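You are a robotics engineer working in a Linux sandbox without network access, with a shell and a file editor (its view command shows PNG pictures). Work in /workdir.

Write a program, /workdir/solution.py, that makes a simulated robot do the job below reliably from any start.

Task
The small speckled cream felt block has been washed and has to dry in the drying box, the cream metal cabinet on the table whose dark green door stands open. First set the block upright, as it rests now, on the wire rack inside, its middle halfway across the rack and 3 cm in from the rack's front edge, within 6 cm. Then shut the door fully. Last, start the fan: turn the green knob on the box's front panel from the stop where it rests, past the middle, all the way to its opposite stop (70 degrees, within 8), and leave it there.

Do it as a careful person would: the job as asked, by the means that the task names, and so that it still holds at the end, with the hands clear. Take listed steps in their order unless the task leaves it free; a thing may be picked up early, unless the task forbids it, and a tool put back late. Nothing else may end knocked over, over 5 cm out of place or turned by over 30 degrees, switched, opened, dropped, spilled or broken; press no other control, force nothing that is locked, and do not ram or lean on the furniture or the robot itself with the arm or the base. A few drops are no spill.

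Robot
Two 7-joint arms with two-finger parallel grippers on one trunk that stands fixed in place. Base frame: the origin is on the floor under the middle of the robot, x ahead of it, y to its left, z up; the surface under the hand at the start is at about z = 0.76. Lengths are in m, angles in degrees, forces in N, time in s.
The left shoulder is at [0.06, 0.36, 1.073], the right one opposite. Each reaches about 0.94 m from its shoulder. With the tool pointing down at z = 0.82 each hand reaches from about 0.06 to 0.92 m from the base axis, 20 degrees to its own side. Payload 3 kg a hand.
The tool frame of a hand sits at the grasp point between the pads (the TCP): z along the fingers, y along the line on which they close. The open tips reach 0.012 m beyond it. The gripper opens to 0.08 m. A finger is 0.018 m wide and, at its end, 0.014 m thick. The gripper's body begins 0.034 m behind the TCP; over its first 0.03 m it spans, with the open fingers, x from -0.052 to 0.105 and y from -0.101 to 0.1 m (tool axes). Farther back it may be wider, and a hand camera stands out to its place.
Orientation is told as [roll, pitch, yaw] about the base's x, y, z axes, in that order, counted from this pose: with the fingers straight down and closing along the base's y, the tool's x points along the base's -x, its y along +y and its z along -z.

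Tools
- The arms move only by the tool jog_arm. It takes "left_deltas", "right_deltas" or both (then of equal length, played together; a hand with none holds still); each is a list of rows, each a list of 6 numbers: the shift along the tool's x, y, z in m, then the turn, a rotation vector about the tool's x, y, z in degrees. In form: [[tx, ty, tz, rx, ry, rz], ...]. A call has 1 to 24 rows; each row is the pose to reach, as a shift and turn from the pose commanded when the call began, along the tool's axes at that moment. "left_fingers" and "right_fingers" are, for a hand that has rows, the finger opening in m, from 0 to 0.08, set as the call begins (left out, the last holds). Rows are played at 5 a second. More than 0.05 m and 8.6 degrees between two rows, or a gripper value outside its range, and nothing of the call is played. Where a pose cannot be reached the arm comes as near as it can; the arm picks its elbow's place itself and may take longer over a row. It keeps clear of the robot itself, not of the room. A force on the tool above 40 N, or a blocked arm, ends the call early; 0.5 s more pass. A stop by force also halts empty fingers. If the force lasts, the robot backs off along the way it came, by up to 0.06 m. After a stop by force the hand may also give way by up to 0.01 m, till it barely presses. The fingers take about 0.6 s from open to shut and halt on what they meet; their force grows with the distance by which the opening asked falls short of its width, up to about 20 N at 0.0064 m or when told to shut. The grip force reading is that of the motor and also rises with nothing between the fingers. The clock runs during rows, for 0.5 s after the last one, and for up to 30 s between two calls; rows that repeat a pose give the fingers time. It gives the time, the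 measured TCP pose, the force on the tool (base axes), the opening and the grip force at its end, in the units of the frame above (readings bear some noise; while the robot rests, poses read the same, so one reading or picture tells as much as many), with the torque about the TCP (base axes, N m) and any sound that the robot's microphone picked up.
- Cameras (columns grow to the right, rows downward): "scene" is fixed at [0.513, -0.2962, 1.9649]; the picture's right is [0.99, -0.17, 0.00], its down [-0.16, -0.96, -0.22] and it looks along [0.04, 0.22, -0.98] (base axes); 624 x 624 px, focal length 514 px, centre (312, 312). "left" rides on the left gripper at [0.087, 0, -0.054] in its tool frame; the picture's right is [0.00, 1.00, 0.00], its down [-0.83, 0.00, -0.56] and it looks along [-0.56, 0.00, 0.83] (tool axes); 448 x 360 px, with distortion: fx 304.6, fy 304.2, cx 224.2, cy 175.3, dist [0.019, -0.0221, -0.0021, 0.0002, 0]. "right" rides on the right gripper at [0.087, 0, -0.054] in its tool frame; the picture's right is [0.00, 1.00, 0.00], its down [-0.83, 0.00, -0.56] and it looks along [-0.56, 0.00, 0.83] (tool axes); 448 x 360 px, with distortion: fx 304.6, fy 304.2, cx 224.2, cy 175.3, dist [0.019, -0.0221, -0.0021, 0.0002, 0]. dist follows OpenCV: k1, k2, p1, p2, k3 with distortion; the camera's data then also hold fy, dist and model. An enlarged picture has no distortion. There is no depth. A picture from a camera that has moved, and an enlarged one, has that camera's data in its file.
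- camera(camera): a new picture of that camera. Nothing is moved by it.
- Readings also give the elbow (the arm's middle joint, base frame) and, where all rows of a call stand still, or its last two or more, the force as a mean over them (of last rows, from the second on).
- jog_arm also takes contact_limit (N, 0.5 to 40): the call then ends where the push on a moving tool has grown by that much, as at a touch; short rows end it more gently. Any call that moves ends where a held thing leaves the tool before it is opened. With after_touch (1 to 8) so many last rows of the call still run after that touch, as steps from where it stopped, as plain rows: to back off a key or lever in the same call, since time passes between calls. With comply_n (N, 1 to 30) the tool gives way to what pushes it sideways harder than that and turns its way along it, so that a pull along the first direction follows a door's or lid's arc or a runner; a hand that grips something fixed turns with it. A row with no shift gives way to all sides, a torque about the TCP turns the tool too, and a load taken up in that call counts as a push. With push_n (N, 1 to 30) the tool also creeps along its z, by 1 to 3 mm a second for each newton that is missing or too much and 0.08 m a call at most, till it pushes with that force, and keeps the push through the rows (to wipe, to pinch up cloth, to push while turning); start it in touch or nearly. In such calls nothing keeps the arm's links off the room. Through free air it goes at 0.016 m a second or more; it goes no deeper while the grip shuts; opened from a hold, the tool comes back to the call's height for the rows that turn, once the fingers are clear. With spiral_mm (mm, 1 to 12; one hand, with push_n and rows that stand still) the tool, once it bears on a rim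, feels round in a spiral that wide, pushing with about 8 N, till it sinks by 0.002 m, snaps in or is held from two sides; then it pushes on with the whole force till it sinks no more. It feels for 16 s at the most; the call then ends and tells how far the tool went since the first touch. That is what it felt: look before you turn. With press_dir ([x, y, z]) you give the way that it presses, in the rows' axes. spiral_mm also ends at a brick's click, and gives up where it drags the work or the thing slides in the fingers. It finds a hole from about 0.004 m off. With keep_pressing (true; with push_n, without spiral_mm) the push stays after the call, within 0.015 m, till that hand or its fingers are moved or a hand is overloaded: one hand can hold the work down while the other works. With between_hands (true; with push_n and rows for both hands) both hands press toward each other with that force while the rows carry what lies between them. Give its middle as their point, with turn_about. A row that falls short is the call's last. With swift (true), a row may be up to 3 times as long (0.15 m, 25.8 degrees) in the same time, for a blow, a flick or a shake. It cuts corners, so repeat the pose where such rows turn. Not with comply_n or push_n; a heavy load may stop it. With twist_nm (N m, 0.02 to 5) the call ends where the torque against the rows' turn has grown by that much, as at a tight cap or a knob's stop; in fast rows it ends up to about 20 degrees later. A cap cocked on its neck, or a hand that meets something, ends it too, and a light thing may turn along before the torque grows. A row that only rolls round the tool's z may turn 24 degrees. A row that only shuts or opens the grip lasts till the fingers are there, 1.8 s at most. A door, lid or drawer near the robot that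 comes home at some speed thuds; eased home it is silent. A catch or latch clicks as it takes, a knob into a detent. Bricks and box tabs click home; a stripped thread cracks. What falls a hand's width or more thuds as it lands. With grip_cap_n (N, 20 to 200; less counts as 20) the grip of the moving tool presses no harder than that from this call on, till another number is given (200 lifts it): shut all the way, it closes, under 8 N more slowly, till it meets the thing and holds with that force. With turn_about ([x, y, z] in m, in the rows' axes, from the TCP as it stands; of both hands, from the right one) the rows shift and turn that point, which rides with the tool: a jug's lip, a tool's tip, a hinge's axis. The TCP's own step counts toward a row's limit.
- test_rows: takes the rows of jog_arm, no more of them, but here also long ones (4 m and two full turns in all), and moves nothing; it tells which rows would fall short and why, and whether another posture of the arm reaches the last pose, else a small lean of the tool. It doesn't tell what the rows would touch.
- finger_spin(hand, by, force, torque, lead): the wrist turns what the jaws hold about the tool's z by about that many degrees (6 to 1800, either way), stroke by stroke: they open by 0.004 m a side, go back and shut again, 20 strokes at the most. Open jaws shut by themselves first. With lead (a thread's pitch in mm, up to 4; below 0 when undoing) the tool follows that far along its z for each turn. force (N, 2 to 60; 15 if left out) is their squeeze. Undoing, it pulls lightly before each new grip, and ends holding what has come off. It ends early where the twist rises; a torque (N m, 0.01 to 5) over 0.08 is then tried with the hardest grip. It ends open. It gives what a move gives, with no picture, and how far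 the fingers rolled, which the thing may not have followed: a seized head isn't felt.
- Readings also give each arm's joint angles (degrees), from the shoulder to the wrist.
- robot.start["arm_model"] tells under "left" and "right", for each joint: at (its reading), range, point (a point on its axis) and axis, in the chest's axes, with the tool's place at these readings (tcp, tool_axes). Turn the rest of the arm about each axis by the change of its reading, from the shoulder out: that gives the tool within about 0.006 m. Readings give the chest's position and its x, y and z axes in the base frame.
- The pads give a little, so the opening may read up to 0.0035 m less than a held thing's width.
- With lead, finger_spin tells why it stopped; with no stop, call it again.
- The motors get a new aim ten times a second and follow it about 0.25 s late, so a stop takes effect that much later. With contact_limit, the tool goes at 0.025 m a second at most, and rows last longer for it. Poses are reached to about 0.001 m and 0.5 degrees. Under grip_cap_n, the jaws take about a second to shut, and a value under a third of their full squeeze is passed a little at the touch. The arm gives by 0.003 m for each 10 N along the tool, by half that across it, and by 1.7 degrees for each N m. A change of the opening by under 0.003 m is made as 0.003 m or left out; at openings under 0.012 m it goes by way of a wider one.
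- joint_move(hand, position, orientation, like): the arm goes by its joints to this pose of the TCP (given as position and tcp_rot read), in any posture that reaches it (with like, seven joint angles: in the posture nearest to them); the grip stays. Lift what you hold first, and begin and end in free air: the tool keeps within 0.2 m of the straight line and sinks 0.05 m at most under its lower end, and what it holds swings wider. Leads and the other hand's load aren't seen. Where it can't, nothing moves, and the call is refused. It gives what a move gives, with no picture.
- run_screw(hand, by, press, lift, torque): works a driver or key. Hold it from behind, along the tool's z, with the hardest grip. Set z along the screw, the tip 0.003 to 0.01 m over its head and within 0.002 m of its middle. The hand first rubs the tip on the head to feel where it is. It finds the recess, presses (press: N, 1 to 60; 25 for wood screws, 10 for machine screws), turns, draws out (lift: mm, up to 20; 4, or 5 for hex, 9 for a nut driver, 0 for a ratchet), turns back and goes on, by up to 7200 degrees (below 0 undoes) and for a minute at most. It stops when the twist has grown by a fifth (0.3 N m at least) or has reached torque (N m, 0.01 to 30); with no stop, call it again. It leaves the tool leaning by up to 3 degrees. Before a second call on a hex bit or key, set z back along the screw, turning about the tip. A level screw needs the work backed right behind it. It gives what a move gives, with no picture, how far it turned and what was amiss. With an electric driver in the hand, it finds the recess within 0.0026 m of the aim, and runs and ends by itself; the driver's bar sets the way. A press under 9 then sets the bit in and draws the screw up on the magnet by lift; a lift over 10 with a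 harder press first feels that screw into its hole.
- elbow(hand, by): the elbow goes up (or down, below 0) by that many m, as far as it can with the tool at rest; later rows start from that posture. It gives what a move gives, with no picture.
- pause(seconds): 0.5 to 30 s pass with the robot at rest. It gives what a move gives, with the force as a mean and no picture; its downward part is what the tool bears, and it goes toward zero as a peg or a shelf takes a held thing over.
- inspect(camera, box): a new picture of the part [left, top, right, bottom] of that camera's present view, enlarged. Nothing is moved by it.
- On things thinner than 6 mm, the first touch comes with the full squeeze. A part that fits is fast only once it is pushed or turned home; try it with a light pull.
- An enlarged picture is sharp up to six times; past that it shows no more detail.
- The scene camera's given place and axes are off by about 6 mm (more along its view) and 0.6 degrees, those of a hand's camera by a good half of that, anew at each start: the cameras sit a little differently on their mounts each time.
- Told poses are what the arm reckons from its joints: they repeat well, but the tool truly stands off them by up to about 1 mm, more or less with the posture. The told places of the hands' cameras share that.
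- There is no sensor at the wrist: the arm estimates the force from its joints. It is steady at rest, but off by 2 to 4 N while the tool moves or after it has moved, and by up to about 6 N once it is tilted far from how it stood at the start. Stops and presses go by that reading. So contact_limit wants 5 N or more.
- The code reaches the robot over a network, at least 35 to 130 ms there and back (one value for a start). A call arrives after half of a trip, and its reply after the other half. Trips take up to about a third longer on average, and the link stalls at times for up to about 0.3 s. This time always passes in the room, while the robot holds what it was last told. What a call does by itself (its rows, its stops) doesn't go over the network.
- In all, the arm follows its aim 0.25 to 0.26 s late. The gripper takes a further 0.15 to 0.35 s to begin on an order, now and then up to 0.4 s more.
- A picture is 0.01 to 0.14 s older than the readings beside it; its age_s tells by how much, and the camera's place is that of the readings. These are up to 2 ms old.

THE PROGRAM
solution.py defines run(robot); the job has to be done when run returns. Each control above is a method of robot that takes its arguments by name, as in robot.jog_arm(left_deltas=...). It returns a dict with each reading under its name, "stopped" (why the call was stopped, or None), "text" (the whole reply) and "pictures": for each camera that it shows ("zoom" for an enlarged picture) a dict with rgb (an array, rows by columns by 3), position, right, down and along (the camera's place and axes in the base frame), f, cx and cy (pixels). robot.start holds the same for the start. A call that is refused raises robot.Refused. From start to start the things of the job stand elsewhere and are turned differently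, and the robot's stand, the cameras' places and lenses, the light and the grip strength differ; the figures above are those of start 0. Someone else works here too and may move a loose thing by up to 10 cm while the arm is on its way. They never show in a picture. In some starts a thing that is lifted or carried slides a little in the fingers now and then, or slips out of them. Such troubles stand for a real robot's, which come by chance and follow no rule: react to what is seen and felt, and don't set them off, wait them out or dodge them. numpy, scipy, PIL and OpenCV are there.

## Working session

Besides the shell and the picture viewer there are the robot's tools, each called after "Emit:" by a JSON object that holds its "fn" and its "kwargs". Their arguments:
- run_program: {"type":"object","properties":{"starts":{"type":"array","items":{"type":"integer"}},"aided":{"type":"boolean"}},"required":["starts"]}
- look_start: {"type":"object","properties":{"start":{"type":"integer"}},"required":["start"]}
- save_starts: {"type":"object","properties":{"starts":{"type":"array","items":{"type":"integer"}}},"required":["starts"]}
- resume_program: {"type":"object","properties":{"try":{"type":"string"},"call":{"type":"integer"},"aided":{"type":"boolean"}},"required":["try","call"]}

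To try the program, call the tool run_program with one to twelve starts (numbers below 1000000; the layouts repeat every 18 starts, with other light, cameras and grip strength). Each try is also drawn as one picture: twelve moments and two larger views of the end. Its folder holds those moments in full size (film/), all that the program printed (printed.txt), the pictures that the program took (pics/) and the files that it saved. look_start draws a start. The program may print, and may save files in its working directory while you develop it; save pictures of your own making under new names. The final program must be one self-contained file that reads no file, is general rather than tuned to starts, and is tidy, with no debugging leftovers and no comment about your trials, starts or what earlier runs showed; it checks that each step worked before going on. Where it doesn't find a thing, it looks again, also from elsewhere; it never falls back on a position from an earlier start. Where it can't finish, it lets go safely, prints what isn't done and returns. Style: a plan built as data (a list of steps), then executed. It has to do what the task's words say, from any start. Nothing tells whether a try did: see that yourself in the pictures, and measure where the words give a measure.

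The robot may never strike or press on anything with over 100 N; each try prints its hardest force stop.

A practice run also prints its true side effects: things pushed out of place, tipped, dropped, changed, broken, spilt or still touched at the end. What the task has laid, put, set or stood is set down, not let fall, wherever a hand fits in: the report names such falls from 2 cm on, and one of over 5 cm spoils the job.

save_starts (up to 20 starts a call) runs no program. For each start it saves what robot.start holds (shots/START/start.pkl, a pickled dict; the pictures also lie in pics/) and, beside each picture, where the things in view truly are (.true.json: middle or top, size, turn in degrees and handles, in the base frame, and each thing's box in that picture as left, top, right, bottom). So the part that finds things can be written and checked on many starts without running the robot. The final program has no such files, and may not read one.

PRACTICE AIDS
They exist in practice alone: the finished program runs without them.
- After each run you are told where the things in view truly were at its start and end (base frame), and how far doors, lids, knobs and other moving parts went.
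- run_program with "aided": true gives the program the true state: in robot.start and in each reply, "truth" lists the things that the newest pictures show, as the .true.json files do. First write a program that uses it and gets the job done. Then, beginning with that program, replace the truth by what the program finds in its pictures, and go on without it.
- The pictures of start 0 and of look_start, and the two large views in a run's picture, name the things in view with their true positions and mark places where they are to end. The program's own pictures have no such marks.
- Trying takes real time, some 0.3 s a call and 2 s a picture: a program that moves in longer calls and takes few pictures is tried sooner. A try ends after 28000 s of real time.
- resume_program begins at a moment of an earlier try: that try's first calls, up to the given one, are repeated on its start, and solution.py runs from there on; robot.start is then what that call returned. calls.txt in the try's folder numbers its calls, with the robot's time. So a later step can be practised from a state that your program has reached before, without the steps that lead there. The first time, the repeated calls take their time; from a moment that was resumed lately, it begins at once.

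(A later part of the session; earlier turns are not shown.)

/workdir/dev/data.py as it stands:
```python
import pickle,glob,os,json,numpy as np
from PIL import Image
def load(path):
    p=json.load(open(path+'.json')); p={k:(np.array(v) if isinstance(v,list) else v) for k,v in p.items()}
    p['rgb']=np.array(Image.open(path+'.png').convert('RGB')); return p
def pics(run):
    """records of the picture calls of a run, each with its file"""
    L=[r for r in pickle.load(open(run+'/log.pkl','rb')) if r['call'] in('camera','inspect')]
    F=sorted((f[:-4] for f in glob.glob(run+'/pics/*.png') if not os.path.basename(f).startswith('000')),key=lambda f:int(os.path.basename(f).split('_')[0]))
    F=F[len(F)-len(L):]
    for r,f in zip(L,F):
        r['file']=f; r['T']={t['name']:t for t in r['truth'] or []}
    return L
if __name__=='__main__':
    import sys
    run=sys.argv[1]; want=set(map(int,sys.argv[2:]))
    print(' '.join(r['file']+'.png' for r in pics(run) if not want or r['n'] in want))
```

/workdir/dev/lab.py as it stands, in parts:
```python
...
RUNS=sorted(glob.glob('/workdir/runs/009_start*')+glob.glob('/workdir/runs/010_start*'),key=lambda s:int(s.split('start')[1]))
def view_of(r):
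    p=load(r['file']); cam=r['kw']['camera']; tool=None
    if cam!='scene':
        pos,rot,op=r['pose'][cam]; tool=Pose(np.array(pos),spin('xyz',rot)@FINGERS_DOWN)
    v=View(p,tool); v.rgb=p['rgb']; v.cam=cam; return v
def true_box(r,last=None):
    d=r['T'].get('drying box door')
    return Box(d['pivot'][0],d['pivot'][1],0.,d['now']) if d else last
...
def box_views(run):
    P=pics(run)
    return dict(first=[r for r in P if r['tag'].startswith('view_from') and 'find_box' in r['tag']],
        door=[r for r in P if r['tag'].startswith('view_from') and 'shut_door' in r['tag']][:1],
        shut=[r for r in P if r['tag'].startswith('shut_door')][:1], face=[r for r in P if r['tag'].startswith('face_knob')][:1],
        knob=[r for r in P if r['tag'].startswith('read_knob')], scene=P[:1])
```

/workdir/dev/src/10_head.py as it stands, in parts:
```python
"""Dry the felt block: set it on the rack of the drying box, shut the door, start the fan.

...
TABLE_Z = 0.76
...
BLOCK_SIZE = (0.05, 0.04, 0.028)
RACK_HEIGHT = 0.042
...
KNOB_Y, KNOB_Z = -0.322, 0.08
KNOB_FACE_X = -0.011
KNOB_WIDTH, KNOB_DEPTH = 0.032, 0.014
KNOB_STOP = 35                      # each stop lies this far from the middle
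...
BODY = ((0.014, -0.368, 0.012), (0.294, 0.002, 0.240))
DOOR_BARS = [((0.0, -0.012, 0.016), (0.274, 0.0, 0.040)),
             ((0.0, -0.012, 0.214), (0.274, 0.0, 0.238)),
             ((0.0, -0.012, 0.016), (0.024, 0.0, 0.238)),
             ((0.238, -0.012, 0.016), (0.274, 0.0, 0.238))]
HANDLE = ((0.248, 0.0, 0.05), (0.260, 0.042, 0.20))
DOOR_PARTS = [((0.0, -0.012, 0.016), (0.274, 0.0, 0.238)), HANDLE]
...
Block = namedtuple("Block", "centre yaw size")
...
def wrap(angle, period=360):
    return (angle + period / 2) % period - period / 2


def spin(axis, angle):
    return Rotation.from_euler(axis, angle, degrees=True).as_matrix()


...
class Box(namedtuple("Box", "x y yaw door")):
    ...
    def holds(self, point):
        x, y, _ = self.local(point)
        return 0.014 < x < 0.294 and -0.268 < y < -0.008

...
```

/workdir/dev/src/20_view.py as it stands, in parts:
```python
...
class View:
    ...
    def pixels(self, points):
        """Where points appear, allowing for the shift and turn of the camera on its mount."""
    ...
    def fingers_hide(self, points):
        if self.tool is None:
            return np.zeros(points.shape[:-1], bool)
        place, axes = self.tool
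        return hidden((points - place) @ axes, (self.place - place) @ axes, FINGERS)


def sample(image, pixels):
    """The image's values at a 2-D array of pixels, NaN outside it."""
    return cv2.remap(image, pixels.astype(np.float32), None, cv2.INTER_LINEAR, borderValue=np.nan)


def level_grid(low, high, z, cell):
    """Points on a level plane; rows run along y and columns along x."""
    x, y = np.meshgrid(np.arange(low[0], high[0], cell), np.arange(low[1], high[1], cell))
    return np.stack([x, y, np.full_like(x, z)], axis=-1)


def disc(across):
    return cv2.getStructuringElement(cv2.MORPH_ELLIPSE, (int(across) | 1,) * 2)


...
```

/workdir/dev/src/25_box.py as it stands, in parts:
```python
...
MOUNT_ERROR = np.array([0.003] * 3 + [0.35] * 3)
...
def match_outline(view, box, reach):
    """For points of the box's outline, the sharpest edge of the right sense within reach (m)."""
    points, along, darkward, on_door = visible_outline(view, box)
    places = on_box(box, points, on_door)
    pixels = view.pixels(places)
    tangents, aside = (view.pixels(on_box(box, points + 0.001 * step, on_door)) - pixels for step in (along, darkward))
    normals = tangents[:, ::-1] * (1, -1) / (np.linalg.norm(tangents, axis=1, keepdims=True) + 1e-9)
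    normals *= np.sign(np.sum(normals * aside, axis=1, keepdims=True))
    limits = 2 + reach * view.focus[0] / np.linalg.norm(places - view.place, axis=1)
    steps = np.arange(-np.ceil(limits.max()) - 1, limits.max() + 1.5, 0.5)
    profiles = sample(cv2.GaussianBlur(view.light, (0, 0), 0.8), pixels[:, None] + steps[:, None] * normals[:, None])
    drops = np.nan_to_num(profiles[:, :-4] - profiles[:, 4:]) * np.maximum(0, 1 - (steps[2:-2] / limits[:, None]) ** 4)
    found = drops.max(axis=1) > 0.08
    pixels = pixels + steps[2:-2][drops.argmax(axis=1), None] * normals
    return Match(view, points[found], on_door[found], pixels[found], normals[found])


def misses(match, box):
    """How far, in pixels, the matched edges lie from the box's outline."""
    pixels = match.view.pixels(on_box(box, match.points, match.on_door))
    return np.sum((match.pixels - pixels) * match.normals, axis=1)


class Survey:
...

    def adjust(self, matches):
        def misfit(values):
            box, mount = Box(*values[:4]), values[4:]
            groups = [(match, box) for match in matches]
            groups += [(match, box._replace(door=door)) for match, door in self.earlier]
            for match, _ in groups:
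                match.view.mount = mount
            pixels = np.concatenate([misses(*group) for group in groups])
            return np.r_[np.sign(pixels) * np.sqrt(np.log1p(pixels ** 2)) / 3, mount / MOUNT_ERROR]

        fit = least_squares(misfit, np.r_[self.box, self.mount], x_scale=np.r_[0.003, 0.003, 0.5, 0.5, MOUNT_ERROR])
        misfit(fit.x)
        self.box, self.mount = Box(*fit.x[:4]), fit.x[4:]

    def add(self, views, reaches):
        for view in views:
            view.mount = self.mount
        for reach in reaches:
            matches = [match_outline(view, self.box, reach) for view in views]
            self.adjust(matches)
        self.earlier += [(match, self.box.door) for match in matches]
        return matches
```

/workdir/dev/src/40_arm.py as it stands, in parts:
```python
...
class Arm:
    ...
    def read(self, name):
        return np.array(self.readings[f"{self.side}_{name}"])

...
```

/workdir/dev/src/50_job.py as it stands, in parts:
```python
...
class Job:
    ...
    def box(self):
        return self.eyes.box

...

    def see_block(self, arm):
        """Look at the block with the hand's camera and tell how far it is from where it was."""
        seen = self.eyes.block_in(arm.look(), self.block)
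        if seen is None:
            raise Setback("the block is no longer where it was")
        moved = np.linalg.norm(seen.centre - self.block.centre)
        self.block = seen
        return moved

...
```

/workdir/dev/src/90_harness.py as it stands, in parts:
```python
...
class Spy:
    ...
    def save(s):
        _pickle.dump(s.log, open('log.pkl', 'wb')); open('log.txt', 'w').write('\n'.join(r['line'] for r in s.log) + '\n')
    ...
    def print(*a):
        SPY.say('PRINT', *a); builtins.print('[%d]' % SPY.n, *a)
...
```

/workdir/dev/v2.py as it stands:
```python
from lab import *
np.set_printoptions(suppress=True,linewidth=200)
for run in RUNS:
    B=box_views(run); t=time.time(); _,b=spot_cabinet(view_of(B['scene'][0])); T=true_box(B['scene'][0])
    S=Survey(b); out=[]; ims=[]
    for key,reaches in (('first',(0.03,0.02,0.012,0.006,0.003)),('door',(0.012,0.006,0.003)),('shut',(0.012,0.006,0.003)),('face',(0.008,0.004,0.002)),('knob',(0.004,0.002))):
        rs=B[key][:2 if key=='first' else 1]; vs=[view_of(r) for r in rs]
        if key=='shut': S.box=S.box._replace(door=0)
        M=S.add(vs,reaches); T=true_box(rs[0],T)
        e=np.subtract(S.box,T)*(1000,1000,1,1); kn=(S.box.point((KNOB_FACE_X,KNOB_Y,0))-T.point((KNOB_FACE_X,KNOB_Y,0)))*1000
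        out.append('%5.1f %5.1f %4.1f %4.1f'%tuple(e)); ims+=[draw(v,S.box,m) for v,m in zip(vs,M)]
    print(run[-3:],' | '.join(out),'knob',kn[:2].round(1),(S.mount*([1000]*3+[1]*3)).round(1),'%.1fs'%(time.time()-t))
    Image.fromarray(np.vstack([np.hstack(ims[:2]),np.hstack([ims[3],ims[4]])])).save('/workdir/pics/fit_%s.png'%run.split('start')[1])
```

View /workdir/pics/fit_11.png

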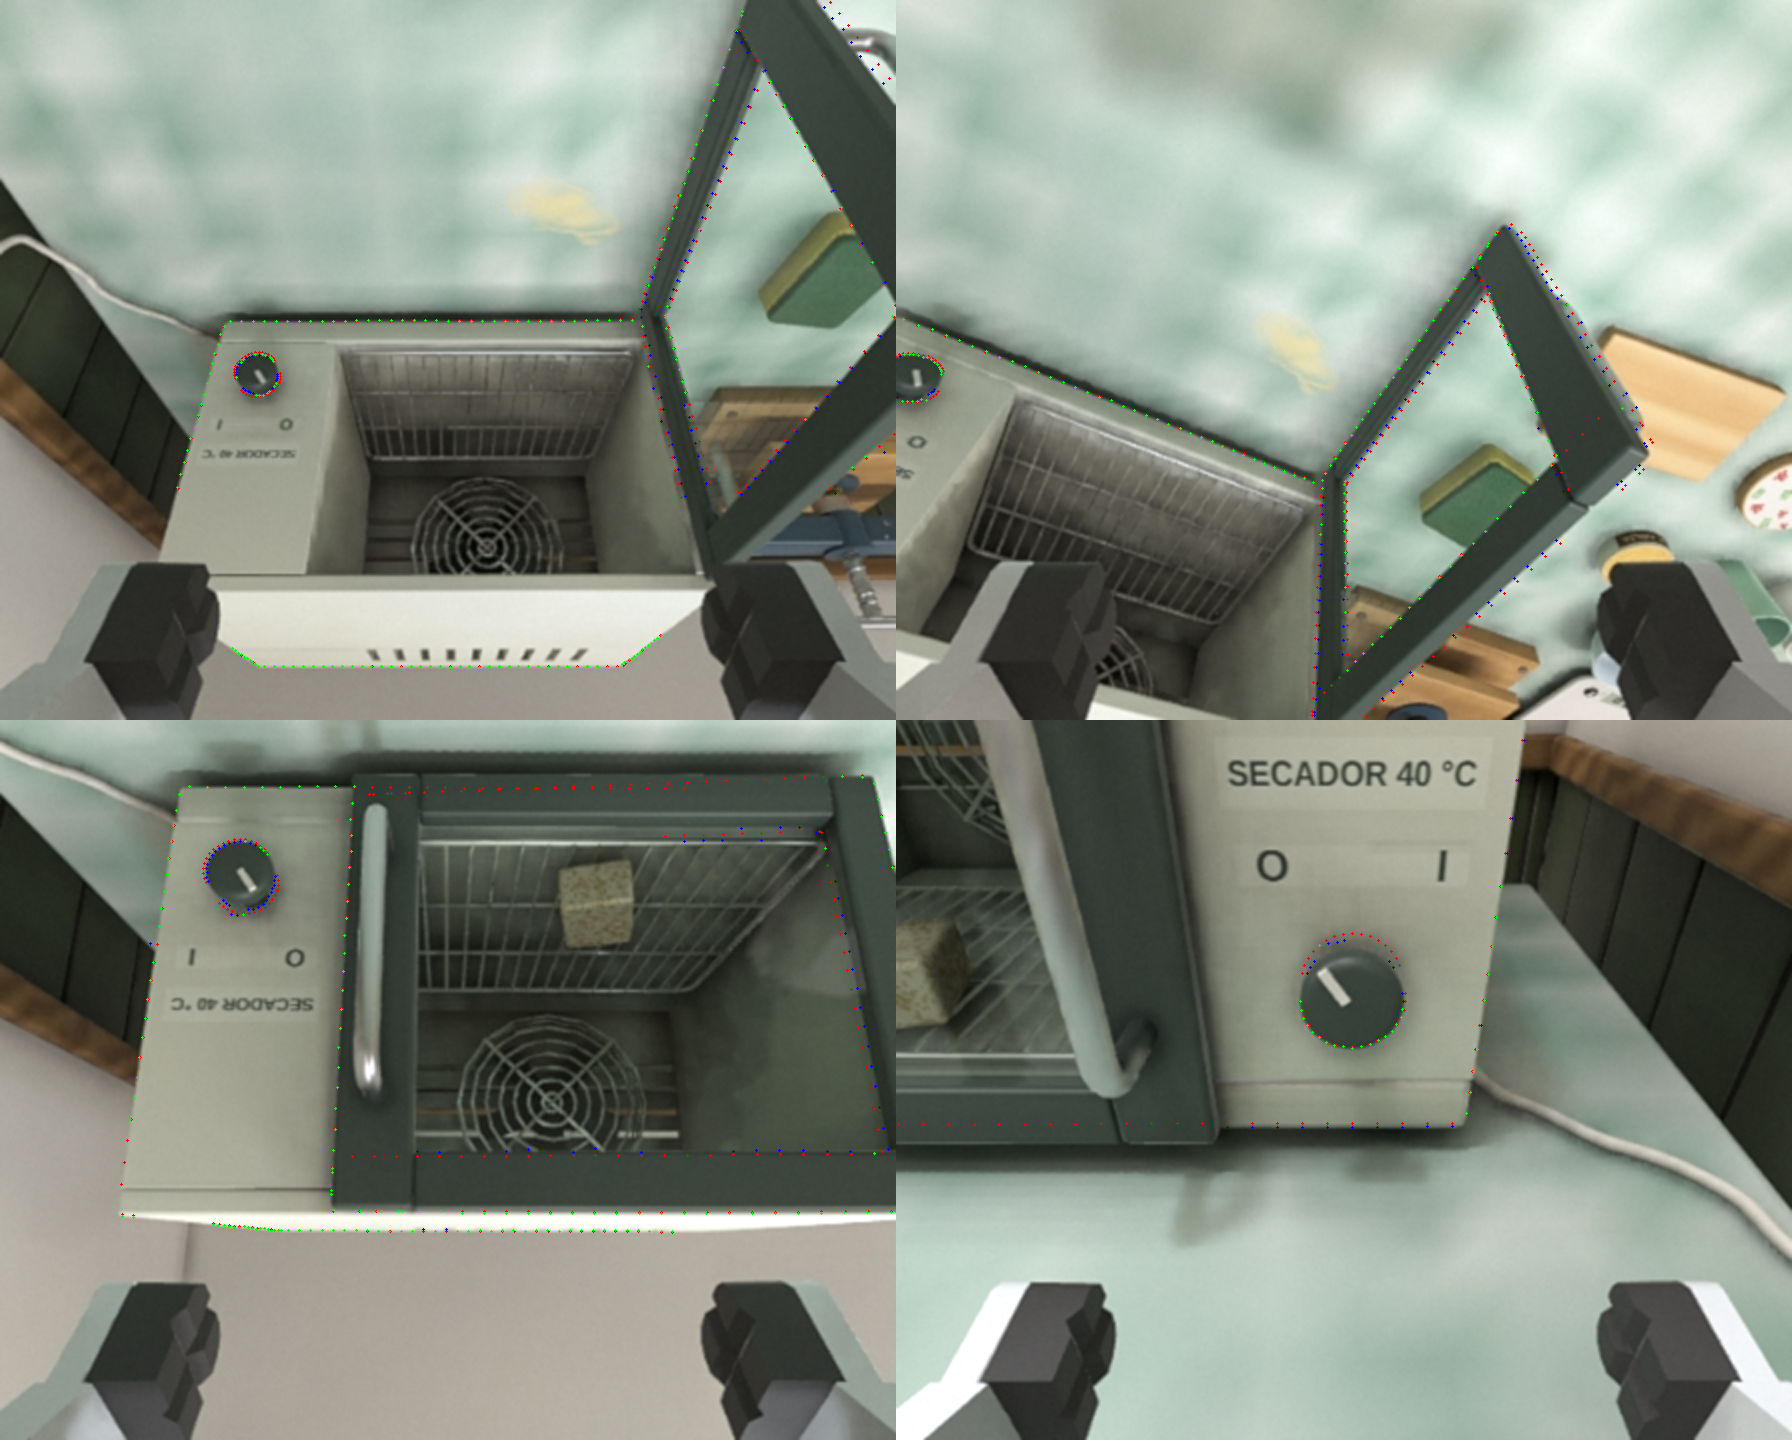

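```bash
cd /workdir; sed -i 's/^KNOB_WIDTH, KNOB_DEPTH = 0.032, 0.014/KNOB_WIDTH, KNOB_DEPTH = 0.032, 0.006/' dev/src/10_head.py; cat > dev/cal.py <<'E'
from lab import *
np.set_printoptions(suppress=True,linewidth=200)
data=[]
for run in RUNS:
    B=box_views(run); T=true_box(B['scene'][0]); items=[]
    for r in B['first']+B['door']+B['shut']+B['face']+B['knob'][:1]:
        T=true_box(r,T); items.append((view_of(r),T))
    mount=np.zeros(6)
    for reach in (0.012,0.006,0.004):
        for v,_ in items: v.mount=mount
        M=[match_outline(v,T,reach) for v,T in items]
        def f(m):
            for v,_ in items: v.mount=m
            p=np.concatenate([misses(mm,T) for mm,(v,T) in zip(M,items)]); return np.r_[np.sign(p)*np.sqrt(np.log1p(p**2))/3,m/MOUNT_ERROR]
        mount=least_squares(f,mount,x_scale=MOUNT_ERROR).x
    data.append((items,M,mount))
keys=sorted({(1,a,s[k][a]) for s in DOOR_BARS for k in (0,1) for a in range(3)}|{(0,a,BODY[k][a]) for k in (0,1) for a in range(3)}|{(0,0,KNOB_FACE_X),(0,0,KNOB_FACE_X+KNOB_DEPTH)})
def moved(m,g):
    P=m.points.copy(); isk=~m.on_door&(m.points[:,0]<0.01)
    for (d,a,val),dg in zip(keys,g):
        P[(m.on_door==d)&np.isclose(m.points[:,a],val,atol=1e-7),a]+=dg
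    P[isk,1:]+=(m.points[isk,1:]-(KNOB_Y,KNOB_Z))/(KNOB_WIDTH/2)*g[-1]+g[-3:-1]
    return m._replace(points=P)
ng=len(keys)+3
def F(x):
    g=x[:ng]; out=[g/0.005]
    for i,(items,M,_) in enumerate(data):
        m=x[ng+6*i:ng+6*i+6]
        for v,_ in items: v.mount=m
        p=np.concatenate([misses(moved(mm,g),T) for mm,(v,T) in zip(M,items)]); out+=[np.sign(p)*np.sqrt(np.log1p(p**2))/3,m/MOUNT_ERROR]
    return np.concatenate(out)
x0=np.r_[np.zeros(ng),np.concatenate([d[2] for d in data])]
r=least_squares(F,x0,x_scale=np.r_[[0.002]*ng,np.tile(MOUNT_ERROR,len(data))],max_nfev=12)
for k,g in zip(keys+['ky','kz','kr'],r.x): print(k,'%.4f'%(g+(k[2] if len(k)==3 else 0)),'(%+.1f)'%(g*1000))
Mo=r.x[ng:].reshape(-1,6)*([1000]*3+[1]*3); print(Mo.round(2)); print(Mo.mean(0),Mo.std(0)); print(np.sum(F(x0)**2),np.sum(r.fun**2))
E
cd dev; time python3 cal.py
```

```text
(0, 0, -0.011) -0.0098 (+1.2)
(0, 0, -0.004999999999999999) -0.0013 (+3.7)
(0, 0, 0.014) 0.0143 (+0.3)
(0, 0, 0.294) 0.2960 (+2.0)
(0, 1, -0.368) -0.3675 (+0.5)
(0, 1, 0.002) 0.0035 (+1.5)
(0, 2, 0.012) 0.0133 (+1.3)
(0, 2, 0.24) 0.2398 (-0.2)
(1, 0, 0.0) -0.0016 (-1.6)
(1, 0, 0.024) 0.0243 (+0.3)
(1, 0, 0.238) 0.2376 (-0.4)
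(1, 0, 0.274) 0.2732 (-0.8)
(1, 1, -0.012) -0.0091 (+2.9)
(1, 1, 0.0) -0.0023 (-2.3)
(1, 2, 0.016) 0.0105 (-5.5)
(1, 2, 0.04) 0.0411 (+1.1)
(1, 2, 0.214) 0.2120 (-2.0)
(1, 2, 0.238) 0.2388 (+0.8)
ky 0.0005 (+0.5)
kz 0.0010 (+1.0)
kr -0.0010 (-1.0)
[[-4.46 -4.55 -0.83 -0.25  0.1  -0.05]
 [ 2.67  1.88 -3.04 -0.23  0.29 -0.28]
 [ 0.07  4.42 -2.33  0.05 -0.14 -0.02]
 [ 0.7   1.31 -4.42 -0.1  -0.06 -0.21]
 [-3.95 -2.65 -5.78  0.13  0.18  0.11]
 [-1.84  3.43  0.05 -0.12  0.27 -0.25]
 [ 0.89  3.03 -0.77 -0.25  0.56 -0.32]
 [-2.01  3.08 -1.79  0.56  0.33 -0.07]
 [-2.34  1.31 -5.96 -0.13 -0.01 -0.38]
 [-4.57 -3.67  2.41  0.18  0.51 -0.09]
 [-2.2   0.04  0.28 -0.04  0.32  0.04]
 [-0.95 -2.38 -3.34  0.13 -0.25 -0.12]
 [-0.31  2.22  0.48  0.14 -0.13 -0.45]
 [-3.19 -1.09  1.02 -0.12  0.41  0.19]]
[-1.53434186  0.45495803 -1.71579613 -0.00474176  0.16995321 -0.13460742] [2.08288813 2.76352264 2.4595827  0.212503   0.24669472 0.18171333]
1818.5291349688266 917.6108637067324
real	1m41.452s
user	1m41.846s
sys	0m0.610s
```

```bash
cd /workdir; python3 - <<'E'
p='/workdir/dev/src/25_box.py'; s=open(p).read()
s=s.replace('''    profiles = sample(cv2.GaussianBlur(view.light, (0, 0), 0.8), pixels[:, None] + steps[:, None] * normals[:, None])
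''','''    grey = cv2.GaussianBlur(np.exp(view.light), (0, 0), 0.8)
    profiles = sample(grey, pixels[:, None] + steps[:, None] * normals[:, None])
''').replace("found = drops.max(axis=1) > 0.08","found = drops.max(axis=1) > 0.05 * grey.mean()")
open(p,'w').write(s)
p='/workdir/dev/src/10_head.py'; s=open(p).read()
a=s.index('DOOR_BARS = '); b=s.index('HANDLE = ')
s=s[:a]+'''DOOR_BARS = [((-0.002, -0.011, 0.012), (0.274, -0.001, 0.041)),
             ((-0.002, -0.011, 0.212), (0.274, -0.001, 0.239)),
             ((-0.002, -0.011, 0.012), (0.025, -0.001, 0.239)),
             ((0.238, -0.011, 0.012), (0.274, -0.001, 0.239))]
'''+s[b:]
open(p,'w').write(s)
E
cd dev; sed -i 's/max_nfev=12/max_nfev=8/' cal.py; time python3 cal.py
```

```text
(0, 0, -0.011) -0.0101 (+0.9)
(0, 0, -0.004999999999999999) -0.0020 (+3.0)
(0, 0, 0.014) 0.0141 (+0.1)
(0, 0, 0.294) 0.2956 (+1.6)
(0, 1, -0.368) -0.3673 (+0.7)
(0, 1, 0.002) 0.0034 (+1.4)
(0, 2, 0.012) 0.0137 (+1.7)
(0, 2, 0.24) 0.2395 (-0.5)
(1, 0, -0.002) -0.0027 (-0.7)
(1, 0, 0.025) 0.0248 (-0.2)
(1, 0, 0.238) 0.2371 (-0.9)
(1, 0, 0.274) 0.2737 (-0.3)
(1, 1, -0.011) -0.0085 (+2.5)
(1, 1, -0.001) -0.0024 (-1.4)
(1, 2, 0.012) 0.0079 (-4.1)
(1, 2, 0.041) 0.0421 (+1.1)
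(1, 2, 0.212) 0.2110 (-1.0)
(1, 2, 0.239) 0.2390 (-0.0)
ky 0.0005 (+0.5)
kz 0.0012 (+1.2)
kr -0.0009 (-0.9)
[[-4.48 -4.54 -1.16 -0.2   0.09 -0.07]
 [ 2.62  2.06 -3.27 -0.18  0.3  -0.3 ]
 [ 0.04  4.63 -2.67  0.11 -0.13 -0.04]
 [ 0.76  1.49 -4.55 -0.04 -0.07 -0.24]
 [-3.97 -2.58 -5.99  0.16  0.18  0.11]
 [-1.87  3.5  -0.11 -0.08  0.28 -0.26]
 [ 0.73  3.23 -0.99 -0.21  0.58 -0.33]
 [-2.11  3.61 -1.89  0.63  0.34 -0.05]
 [-2.2   1.38 -6.   -0.1  -0.03 -0.39]
 [-4.6  -3.6   2.12  0.22  0.51 -0.1 ]
 [-2.23  0.2   0.2   0.    0.32  0.02]
 [-1.09 -2.2  -3.62  0.17 -0.24 -0.11]
 [-0.35  2.4   0.16  0.19 -0.13 -0.49]
 [-3.31 -1.01  0.67 -0.09  0.43  0.18]]
[-1.57554419  0.61211162 -1.93614905  0.04187826  0.17361231 -0.14788407] [2.07293724 2.83016668 2.41996635 0.21872808 0.25087815 0.18711619]
1723.5923583635413 1066.7052218793326
real	1m41.707s
user	1m26.388s
sys	0m0.734s
```

```bash
cd /workdir; python3 - <<'E'
p='/workdir/dev/src/10_head.py'; s=open(p).read()
a=s.index('BODY = '); b=s.index('HANDLE = ')
s=s[:a]+'''BODY = ((0.014, -0.3675, 0.0135), (0.295, 0.003, 0.2395))
DOOR_BARS = [((-0.002, -0.0085, 0.008), (0.274, -0.0025, 0.042)),
             ((-0.002, -0.0085, 0.211), (0.274, -0.0025, 0.239)),
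             ((-0.002, -0.0085, 0.008), (0.025, -0.0025, 0.239)),
             ((0.237, -0.0085, 0.008), (0.274, -0.0025, 0.239))]
'''+s[b:]
s=s.replace("KNOB_WIDTH, KNOB_DEPTH = 0.032, 0.006","KNOB_WIDTH, KNOB_DEPTH = 0.031, 0.007")
open(p,'w').write(s)
p='/workdir/dev/src/25_box.py'; s=open(p).read()
s=s.replace("def adjust(self, matches):","def adjust(self, matches, door, doubt):")
s=s.replace("mount / MOUNT_ERROR]\n","mount / MOUNT_ERROR,\n                         (box.door - door) / doubt]\n")
s=s.replace("def add(self, views, reaches):\n","def add(self, views, reaches, doubt):\n        door = self.box.door\n").replace("self.adjust(matches)","self.adjust(matches, door, doubt)")
open(p,'w').write(s)
E
cd dev; sed -i 's/M=S.add(vs,reaches)/M=S.add(vs,reaches,10 if key in("first","door") else 0.3)/' v2.py; python3 v2.py
```

```text
rt0   1.7   1.3  0.1  0.3 |   1.5   1.0  0.2  0.2 |   1.0   0.6  0.1  0.2 |   1.7  -0.9  0.1  0.3 |   1.9  -1.0  0.1  0.2 knob [ 2.3 -1. ] [-2.3 -4.6  0.6 -0.3 -0.3  0.1] 2.5s
rt1   3.7  -3.7 -0.2  0.1 |   3.3  -2.8 -0.1  0.2 |   2.2  -2.0  0.0  0.2 |   0.9  -0.0  0.1  0.3 |   1.0  -0.0  0.1  0.1 knob [ 1.6 -0. ] [ 3.1  2.3 -2.3 -0.2  0.2 -0.3] 3.3s
rt2   0.9   0.8  0.4  0.2 |   0.3   1.1  0.4  0.2 |   1.8   0.7  0.2  0.2 |   1.8  -0.0  0.2  0.3 |   1.9   0.0  0.2  0.2 knob [ 2.9 -0. ] [ 0.4  4.1 -0.8 -0.1 -0.2  0. ] 3.7s
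rt3   1.5  -0.8 -0.1  0.1 |   1.1  -0.2 -0.1  0.1 |   0.7   0.6 -0.0  0.1 |   0.9   0.3 -0.0  0.1 |   1.1   0.3 -0.0  0.0 knob [1.  0.3] [ 0.7  2.2 -4.1  0.  -0.1 -0.2] 2.9s
rt6   1.9   0.5 -0.0  0.1 |   1.3   1.0  0.1  0.2 |   0.8   1.2  0.1  0.1 |   1.4  -0.3  0.1  0.3 |   1.6  -0.4  0.1  0.1 knob [ 1.9 -0.4] [-3.  -2.7 -4.9  0.1 -0.   0.2] 2.4s
rt7   1.3  -0.0 -0.1  0.1 |   0.8   0.4 -0.0  0.1 |   1.8   0.8 -0.0  0.2 |   3.1  -0.7 -0.1  0.2 |   3.2  -0.6 -0.1  0.2 knob [ 2.8 -0.6] [-0.3  3.2  2.2 -0.3 -0.1 -0.1] 3.2s
rt8   2.8  -2.6 -0.1  0.3 |   2.7  -2.2 -0.1  0.2 |   1.4  -1.7  0.1  0.2 |   1.3  -1.2  0.1  0.2 |   1.6  -1.4  0.0  0.1 knob [ 1.9 -1.4] [ 3.4  2.9  0.7 -0.3  0.1 -0.2] 2.7s
rt9  -0.9  -2.1  0.2  0.2 |  -0.8  -0.8  0.3  0.1 |  -0.0  -0.2  0.3  0.2 |   1.3  -1.1  0.2  0.2 |   1.6  -1.1  0.2  0.2 knob [ 2.8 -1.1] [-0.   2.4  0.4  0.4 -0.1  0. ] 2.3s
t10   1.7  -1.1 -0.3  0.0 |   1.3  -0.7 -0.2  0.0 |   1.2   0.1 -0.2  0.1 |   1.6  -0.4 -0.2  0.2 |   1.8  -0.4 -0.2  0.2 knob [ 0.8 -0.4] [-1.   2.2 -5.3 -0.  -0.2 -0.2] 1.8s
t11   2.5   1.3  0.2  0.3 |   1.9   1.8  0.3  0.2 |   2.0   2.2  0.3  0.3 |   2.0  -1.0  0.1  0.4 |   2.0  -1.1  0.1  0.2 knob [ 2.6 -1.2] [-2.1 -3.6  3.8  0.1  0.1 -0. ] 2.8s
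t12   0.1   0.3  0.2  0.2 |  -0.1   0.6  0.2  0.1 |   0.1   0.1  0.1  0.1 |   0.9  -0.8  0.1  0.1 |   1.1  -0.8  0.1  0.0 knob [ 1.8 -0.8] [-0.8 -0.2  1.4 -0.1  0.   0.1] 1.9s
t13   1.8   1.2  0.1  0.2 |   1.5   1.5  0.1  0.3 |  -0.3   2.4  0.3  0.1 |   0.9   0.4  0.2  0.2 |   1.1   0.3  0.2  0.1 knob [2.3 0.3] [-1.2 -2.6 -2.5  0.1 -0.2 -0.1] 1.9s
t16   1.8  -1.0  0.2  0.2 |   1.2  -0.1  0.3  0.2 |   2.0  -0.7  0.2  0.2 |   0.9  -0.3  0.2  0.2 |   1.2  -0.4  0.2  0.2 knob [ 2.  -0.4] [ 0.7  2.5  1.5  0.1 -0.3 -0.4] 2.0s
t17  -0.1   1.4  0.0  0.1 |  -0.0   1.1  0.0 -0.1 |   0.9   0.9 -0.1  0.2 |   2.1  -0.7 -0.1  0.2 |   2.4  -0.7 -0.1  0.1 knob [ 1.7 -0.7] [-1.6 -1.   2.  -0.2  0.1  0.3] 2.4s
```

```bash
cd /workdir; cat > dev/src/27_block.py <<'E'
# -------------------------------------------------------------------------- finding the block

REACHABLE_LOW, REACHABLE_HIGH = np.array([0.15, -0.85]), np.array([1.1, 0.8])
STANCES = [BLOCK_SIZE, (0.05, 0.028, 0.04), (0.04, 0.028, 0.05)]
CORNERS = np.array(list(product((-0.5, 0.5), repeat=3)))


def warmth_map(view, grid):
    warmth = sample(cv2.GaussianBlur(view.warmth, (0, 0), 0.6), view.pixels(grid))
    seen = np.isfinite(warmth) & ~view.fingers_hide(grid)
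    warmth[~seen] = np.median(view.warmth)
    return warmth, seen


def warm_spots(view, z):
    """Places on a level plane that are warmer in colour than all round them, and by how much."""
    grid = level_grid(REACHABLE_LOW, REACHABLE_HIGH, z, 0.003)
    warmth = cv2.blur(warmth_map(view, grid)[0], (3, 3))
    rise = cv2.morphologyEx(warmth, cv2.MORPH_TOPHAT, disc(23))
    rise = cv2.GaussianBlur(cv2.erode(rise, disc(5)), (0, 0), 2)
    peaks = (rise == cv2.dilate(rise, disc(17))) & (rise > 0.06)
    return list(zip(grid[peaks], rise[peaks]))


class Patch:
    """A level square round a warm spot, each cell rated from 1 (speckled felt) to -1 (not)."""
    CELL, HALF = 0.0007, 0.07

    def __init__(self, view, spot):
        self.eye, self.spot = view.place + view.axes @ view.mount[:3], spot
        grid = level_grid(spot - self.HALF, spot + self.HALF, spot[2], self.CELL)
        warmth, seen = warmth_map(view, grid)
        warmth = cv2.GaussianBlur(warmth, (0, 0), 0.7)
        radius = np.linalg.norm(grid - spot, axis=-1)
        ground = cv2.morphologyEx(warmth, cv2.MORPH_OPEN, disc(13))
        core = radius < 0.013
        self.contrast = np.percentile((warmth - ground)[core], 90)
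        self.speckles = warmth - ground > max(0.45 * self.contrast, 0.03)
        around = np.median(warmth[radius > 0.04])
        self.rise = np.mean(warmth[core]) - around
        filled = cv2.morphologyEx(warmth, cv2.MORPH_CLOSE, disc(9))
        warm = (filled - around) / max(np.median(filled[core]) - around, 0.05)
        near = cv2.dilate(self.speckles.astype(np.uint8), disc(11))
        felt = np.clip(5 * (warm - 0.35), -1, 1)
        felt[(near == 0) | (ground > np.median(ground[core]) + 0.25)] = -1
        self.felt = (felt * seen).astype(np.float32)
        self.seen = seen

    def cover(self, block):
        """The share of each cell that the block would hide."""
        corners = block.centre + (CORNERS * block.size) @ spin("z", block.yaw).T - self.eye
        corners = self.eye + corners * (self.spot[2] - self.eye[2]) / corners[:, 2:]
        cells = (corners - self.spot + self.HALF)[:, :2] / self.CELL
        mask = np.zeros(self.felt.shape, np.uint8)
        cv2.fillConvexPoly(mask, cv2.convexHull(np.round(16 * cells).astype(np.int32)), 255, cv2.LINE_AA, 4)
        return mask.astype(np.float32) / 255

    def fit(self, size, foot, yaws=range(0, 180, 15)):
        """The block of this stance and underside height that covers most felt, with that area."""
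        z = foot + size[2] / 2
        x, y, _ = self.eye + (self.spot - self.eye) * (z - self.eye[2]) / (self.spot[2] - self.eye[2])

        def block(values):
            return Block(np.array([x + values[0] / 1000, y + values[1] / 1000, z]), values[2], size)

        def loss(values):
            return -np.vdot(self.cover(block(values)), self.felt)

        start = min(product((-5, 0, 5), (-5, 0, 5), yaws), key=loss)
        best = minimize(loss, start, method="Nelder-Mead", options={
            "initial_simplex": start + np.vstack([np.zeros(3), np.diag([3, 3, 8])]), "xatol": 0.3, "fatol": 5})
        return -best.fun, block(best.x)

    def stats(self, block):
        inside = self.cover(block) > 0.5
        ring = (cv2.dilate(inside.astype(np.uint8), disc(21)) > 0) & ~inside
        pieces = cv2.connectedComponents((self.speckles & inside).astype(np.uint8))[0]
        return dict(seen=self.seen[inside].mean(), fill=self.felt[inside].mean(), ring=(self.felt[ring] > 0).mean(),
                    speck=self.speckles[inside].mean(), pieces=pieces, contrast=self.contrast, rise=self.rise)


E
cat > dev/v3.py <<'E'
from lab import *
np.set_printoptions(suppress=True,linewidth=200)
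tiles=[]
for run in RUNS:
    P=pics(run); T=true_box(P[0])
    for r in P:
        if not (r['call']=='inspect' or r['tag'].startswith('see_block')): continue
        b=r['T'].get('felt block')
        if b is None: continue
        v=view_of(r); c=np.array(b['centre']); foot=TABLE_Z+RACK_HEIGHT*T.holds(c)
        t=time.time(); sp=warm_spots(v,foot+0.021); t1=time.time()-t
        if not sp: print(run[-3:],r['n'],'NO SPOTS'); continue
        s,rise=min(sp,key=lambda s:np.linalg.norm(s[0]-c)); pt=Patch(v,s)
        fits=[pt.fit(sz,foot) for sz in STANCES]; B=fits[0][1]; st=pt.stats(B)
        print(run[-3:],'%3d %-5s %-16s'%(r['n'],v.cam,r['tag'].split('<')[-1][:16]),'n%2d r%.2f d%2.0f'%(len(sp),rise,1000*np.linalg.norm((s-c)[:2])),'e%5.1f %5.1f %5.1f'%(*(1000*(B.centre-c))[:2],wrap(B.yaw-b['yaw'],180)),'alt %.2f %.2f'%(fits[1][0]/fits[0][0],fits[2][0]/fits[0][0]),' '.join('%s %.2f'%(k[:4],x) for k,x in st.items()),'%.1f'%(time.time()-t))
        im=cv2.cvtColor((127+127*pt.felt).astype(np.uint8),cv2.COLOR_GRAY2RGB); cs,_=cv2.findContours((pt.cover(B)>.5).astype(np.uint8),0,1); cv2.drawContours(im,cs,-1,(255,0,0)); cv2.putText(im,run[-2:]+':%d'%r['n'],(22,35),0,0.4,(0,255,0)); tiles.append(im[20:180,20:180])
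tiles+=[tiles[0]*0]*(-len(tiles)%12)
Image.fromarray(np.vstack([np.hstack(tiles[i:i+12]) for i in range(0,len(tiles),12)])).save('/workdir/pics/m4.png')
E
cd dev; python3 v3.py > /tmp/v3.txt; wc -l /tmp/v3.txt; head -42 /tmp/v3.txt
```

```text
119 /tmp/v3.txt
rt0   9 scene find_block:396   n11 r0.21 d26 e -7.3 -11.5   1.8 alt 0.82 0.89 seen 1.00 fill 0.83 ring 0.00 spec 0.32 piec 21.00 cont 0.12 rise 0.25 0.1
rt0  12 right take_from_above: n 9 r0.24 d 6 e  2.4   2.7   0.4 alt 0.97 0.94 seen 1.00 fill 0.83 ring 0.01 spec 0.31 piec 19.00 cont 0.16 rise 0.28 0.2
rt0  14 right take_from_above: n 2 r0.26 d 6 e  3.9   2.7   0.7 alt 0.85 0.80 seen 1.00 fill 0.87 ring 0.00 spec 0.30 piec 43.00 cont 0.21 rise 0.31 0.2
rt0  24 scene find_block:396   n 3 r0.22 d22 e -7.7 -10.4   1.8 alt 0.85 0.92 seen 1.00 fill 0.77 ring 0.00 spec 0.29 piec 19.00 cont 0.13 rise 0.25 0.1
rt0  27 right take_from_above: n 8 r0.24 d 6 e  3.0   3.2  -0.5 alt 0.97 0.94 seen 1.00 fill 0.84 ring 0.00 spec 0.31 piec 19.00 cont 0.16 rise 0.27 0.2
rt0  29 right take_from_above: n 1 r0.26 d 7 e  4.4   2.9  -0.6 alt 0.85 0.81 seen 1.00 fill 0.86 ring 0.00 spec 0.29 piec 41.00 cont 0.21 rise 0.31 0.2
rt0  47 right carry:470        n 2 r0.25 d 9 e  2.7   3.6   0.1 alt 0.96 0.90 seen 1.00 fill 0.88 ring 0.00 spec 0.30 piec 36.00 cont 0.19 rise 0.29 0.2
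rt0  53 right look_leaning:546 n 2 r0.22 d10 e -3.3  -4.5   0.3 alt 0.80 0.97 seen 1.00 fill 0.84 ring 0.00 spec 0.31 piec 34.00 cont 0.21 rise 0.27 0.2
rt0  64 right look_leaning:546 n 2 r0.23 d11 e -3.3  -4.0   0.0 alt 0.80 0.96 seen 1.00 fill 0.84 ring 0.00 spec 0.31 piec 33.00 cont 0.21 rise 0.26 0.2
rt0  76 right look_leaning:546 n 1 r0.14 d10 e -2.5  -5.3   0.7 alt 0.79 0.99 seen 1.00 fill 0.82 ring 0.00 spec 0.32 piec 37.00 cont 0.21 rise 0.18 0.2
rt1   8 scene find_block:396   n 3 r0.21 d25 e-17.4   9.9  -0.8 alt 0.91 0.95 seen 1.00 fill 0.80 ring 0.00 spec 0.29 piec 30.00 cont 0.17 rise 0.25 0.1
rt1  11 right take_from_above: n 7 r0.23 d13 e -5.6  -0.4  -0.0 alt 0.84 0.94 seen 1.00 fill 0.73 ring 0.00 spec 0.28 piec 17.00 cont 0.13 rise 0.26 0.2
rt1  13 right take_from_above: n 2 r0.23 d 5 e -8.2   1.7   1.4 alt 0.86 0.92 seen 1.00 fill 0.68 ring 0.00 spec 0.31 piec 32.00 cont 0.15 rise 0.27 0.2
rt1  31 right carry:470        n 2 r0.24 d 3 e -3.7  -3.8   0.8 alt 0.80 0.89 seen 1.00 fill 0.73 ring 0.00 spec 0.30 piec 26.00 cont 0.15 rise 0.28 0.2
rt1  37 right look_leaning:546 n 2 r0.22 d 5 e  1.2   4.4   0.1 alt 0.81 1.01 seen 1.00 fill 0.78 ring 0.00 spec 0.30 piec 27.00 cont 0.18 rise 0.25 0.1
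rt1  49 right look_leaning:546 n 1 r0.15 d10 e  1.5   3.9   0.9 alt 0.80 1.00 seen 1.00 fill 0.77 ring 0.00 spec 0.30 piec 37.00 cont 0.20 rise 0.20 0.2
rt2   8 scene find_block:396   n13 r0.22 d10 e  7.0  18.3   2.1 alt 0.85 0.89 seen 1.00 fill 0.86 ring 0.00 spec 0.31 piec 24.00 cont 0.15 rise 0.25 0.1
rt2  11 right take_from_above: n 9 r0.22 d14 e -3.3  -3.4   1.0 alt 0.84 0.94 seen 1.00 fill 0.73 ring 0.00 spec 0.29 piec 19.00 cont 0.13 rise 0.24 0.2
rt2  13 right take_from_above: n 3 r0.24 d18 e -5.7  -6.1   0.9 alt 0.88 0.93 seen 1.00 fill 0.68 ring 0.00 spec 0.29 piec 29.00 cont 0.18 rise 0.27 0.2
rt2  31 right carry:470        n 2 r0.24 d15 e -5.6  -1.2   2.0 alt 0.85 0.95 seen 1.00 fill 0.72 ring 0.00 spec 0.29 piec 27.00 cont 0.18 rise 0.27 0.2
rt2  37 right look_leaning:546 n 2 r0.21 d 2 e  5.0   1.4  -0.0 alt 0.79 0.95 seen 1.00 fill 0.85 ring 0.00 spec 0.30 piec 36.00 cont 0.19 rise 0.26 0.2
rt2  49 right look_leaning:546 n 1 r0.14 d10 e  5.3   1.3   0.4 alt 0.78 0.97 seen 1.00 fill 0.83 ring 0.00 spec 0.33 piec 36.00 cont 0.21 rise 0.19 0.2
rt3   8 scene find_block:396   n 7 r0.22 d22 e -4.2 -14.4  -0.3 alt 0.99 1.01 seen 1.00 fill 0.75 ring 0.00 spec 0.29 piec 22.00 cont 0.15 rise 0.27 0.1
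rt3  11 right take_from_above: n 8 r0.22 d 8 e -3.9   0.2  -0.3 alt 0.83 0.91 seen 1.00 fill 0.75 ring 0.00 spec 0.32 piec 12.00 cont 0.12 rise 0.25 0.2
rt3  13 right take_from_above: n 2 r0.22 d 4 e -8.3   2.4  -1.0 alt 0.89 0.93 seen 1.00 fill 0.65 ring 0.00 spec 0.29 piec 30.00 cont 0.18 rise 0.26 0.2
rt3  26 scene find_block:396   n 3 r0.24 d233 e130.0 235.8  14.1 alt 1.00 0.00 seen 0.07 fill 0.05 ring 0.04 spec 0.02 piec 3.00 cont 0.01 rise 0.49 0.1
rt3  29 right take_from_above: n 6 r0.22 d 5 e -2.8  -0.2   0.5 alt 0.82 0.89 seen 1.00 fill 0.78 ring 0.00 spec 0.32 piec 16.00 cont 0.12 rise 0.25 0.2
rt3  31 right take_from_above: n 1 r0.26 d 2 e -7.3   0.1  -0.7 alt 0.89 0.92 seen 1.00 fill 0.65 ring 0.00 spec 0.30 piec 30.00 cont 0.17 rise 0.29 0.2
rt3  43 scene find_block:396   n 4 r0.20 d271 e-277.7 -27.7 -57.8 alt -4.11 -1.20 seen 0.73 fill -0.01 ring 0.12 spec 0.04 piec 21.00 cont 0.02 rise 0.27 0.1
rt3  46 right take_from_above: n 2 r0.21 d 4 e -1.8  -1.1   0.1 alt 0.79 0.86 seen 1.00 fill 0.80 ring 0.00 spec 0.34 piec 14.00 cont 0.12 rise 0.24 0.2
rt3  48 right take_from_above: n 1 r0.24 d 4 e -7.0  -1.0   2.5 alt 0.89 0.92 seen 1.00 fill 0.64 ring 0.00 spec 0.31 piec 27.00 cont 0.17 rise 0.29 0.2
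rt3  59 right carry:470        n 2 r0.23 d 6 e -5.2  -0.9   1.2 alt 0.83 0.90 seen 1.00 fill 0.70 ring 0.00 spec 0.31 piec 23.00 cont 0.17 rise 0.27 0.2
rt3  65 right look_leaning:546 n 2 r0.21 d 2 e  1.2   0.9  -1.2 alt 0.83 1.04 seen 1.00 fill 0.74 ring 0.00 spec 0.31 piec 24.00 cont 0.18 rise 0.25 0.2
rt3  79 right look_leaning:546 n 2 r0.22 d 3 e  1.4   1.4   1.3 alt 0.84 1.06 seen 1.00 fill 0.72 ring 0.00 spec 0.30 piec 28.00 cont 0.19 rise 0.24 0.2
rt3  87 right look_leaning:546 n 2 r0.21 d 6 e  2.2   2.1  -0.4 alt 0.85 1.08 seen 1.00 fill 0.71 ring 0.00 spec 0.29 piec 27.00 cont 0.20 rise 0.25 0.2
rt3  89 right look_leaning:546 n 3 r0.21 d 3 e  0.9   2.0  -1.3 alt 0.84 1.05 seen 1.00 fill 0.74 ring 0.00 spec 0.29 piec 26.00 cont 0.20 rise 0.25 0.2
rt3 101 right look_leaning:546 n 1 r0.14 d 6 e  0.9   2.1   1.9 alt 0.86 1.07 seen 1.00 fill 0.66 ring 0.00 spec 0.29 piec 30.00 cont 0.20 rise 0.18 0.2
rt6   8 scene find_block:396   n 8 r0.21 d 4 e  2.2   5.8   0.1 alt 0.86 0.78 seen 1.00 fill 0.87 ring 0.00 spec 0.33 piec 25.00 cont 0.17 rise 0.25 0.1
rt6  11 right take_from_above: n 7 r0.20 d 6 e  1.7   3.7   0.6 alt 1.00 0.99 seen 1.00 fill 0.79 ring 0.00 spec 0.31 piec 19.00 cont 0.13 rise 0.24 0.2
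rt6  13 right take_from_above: n 1 r0.24 d11 e -1.0   2.4   0.2 alt 0.82 0.76 seen 1.00 fill 0.69 ring 0.00 spec 0.26 piec 39.00 cont 0.20 rise 0.28 0.2
rt6  29 right carry:470        n 2 r0.25 d 6 e  1.3   3.7  -0.6 alt 0.96 0.96 seen 1.00 fill 0.75 ring 0.00 spec 0.29 piec 26.00 cont 0.17 rise 0.28 0.2
rt6  35 right look_leaning:546 n 2 r0.21 d 5 e -1.7  -3.4   1.6 alt 0.87 1.10 seen 1.00 fill 0.70 ring 0.00 spec 0.32 piec 26.00 cont 0.17 rise 0.25 0.2
```

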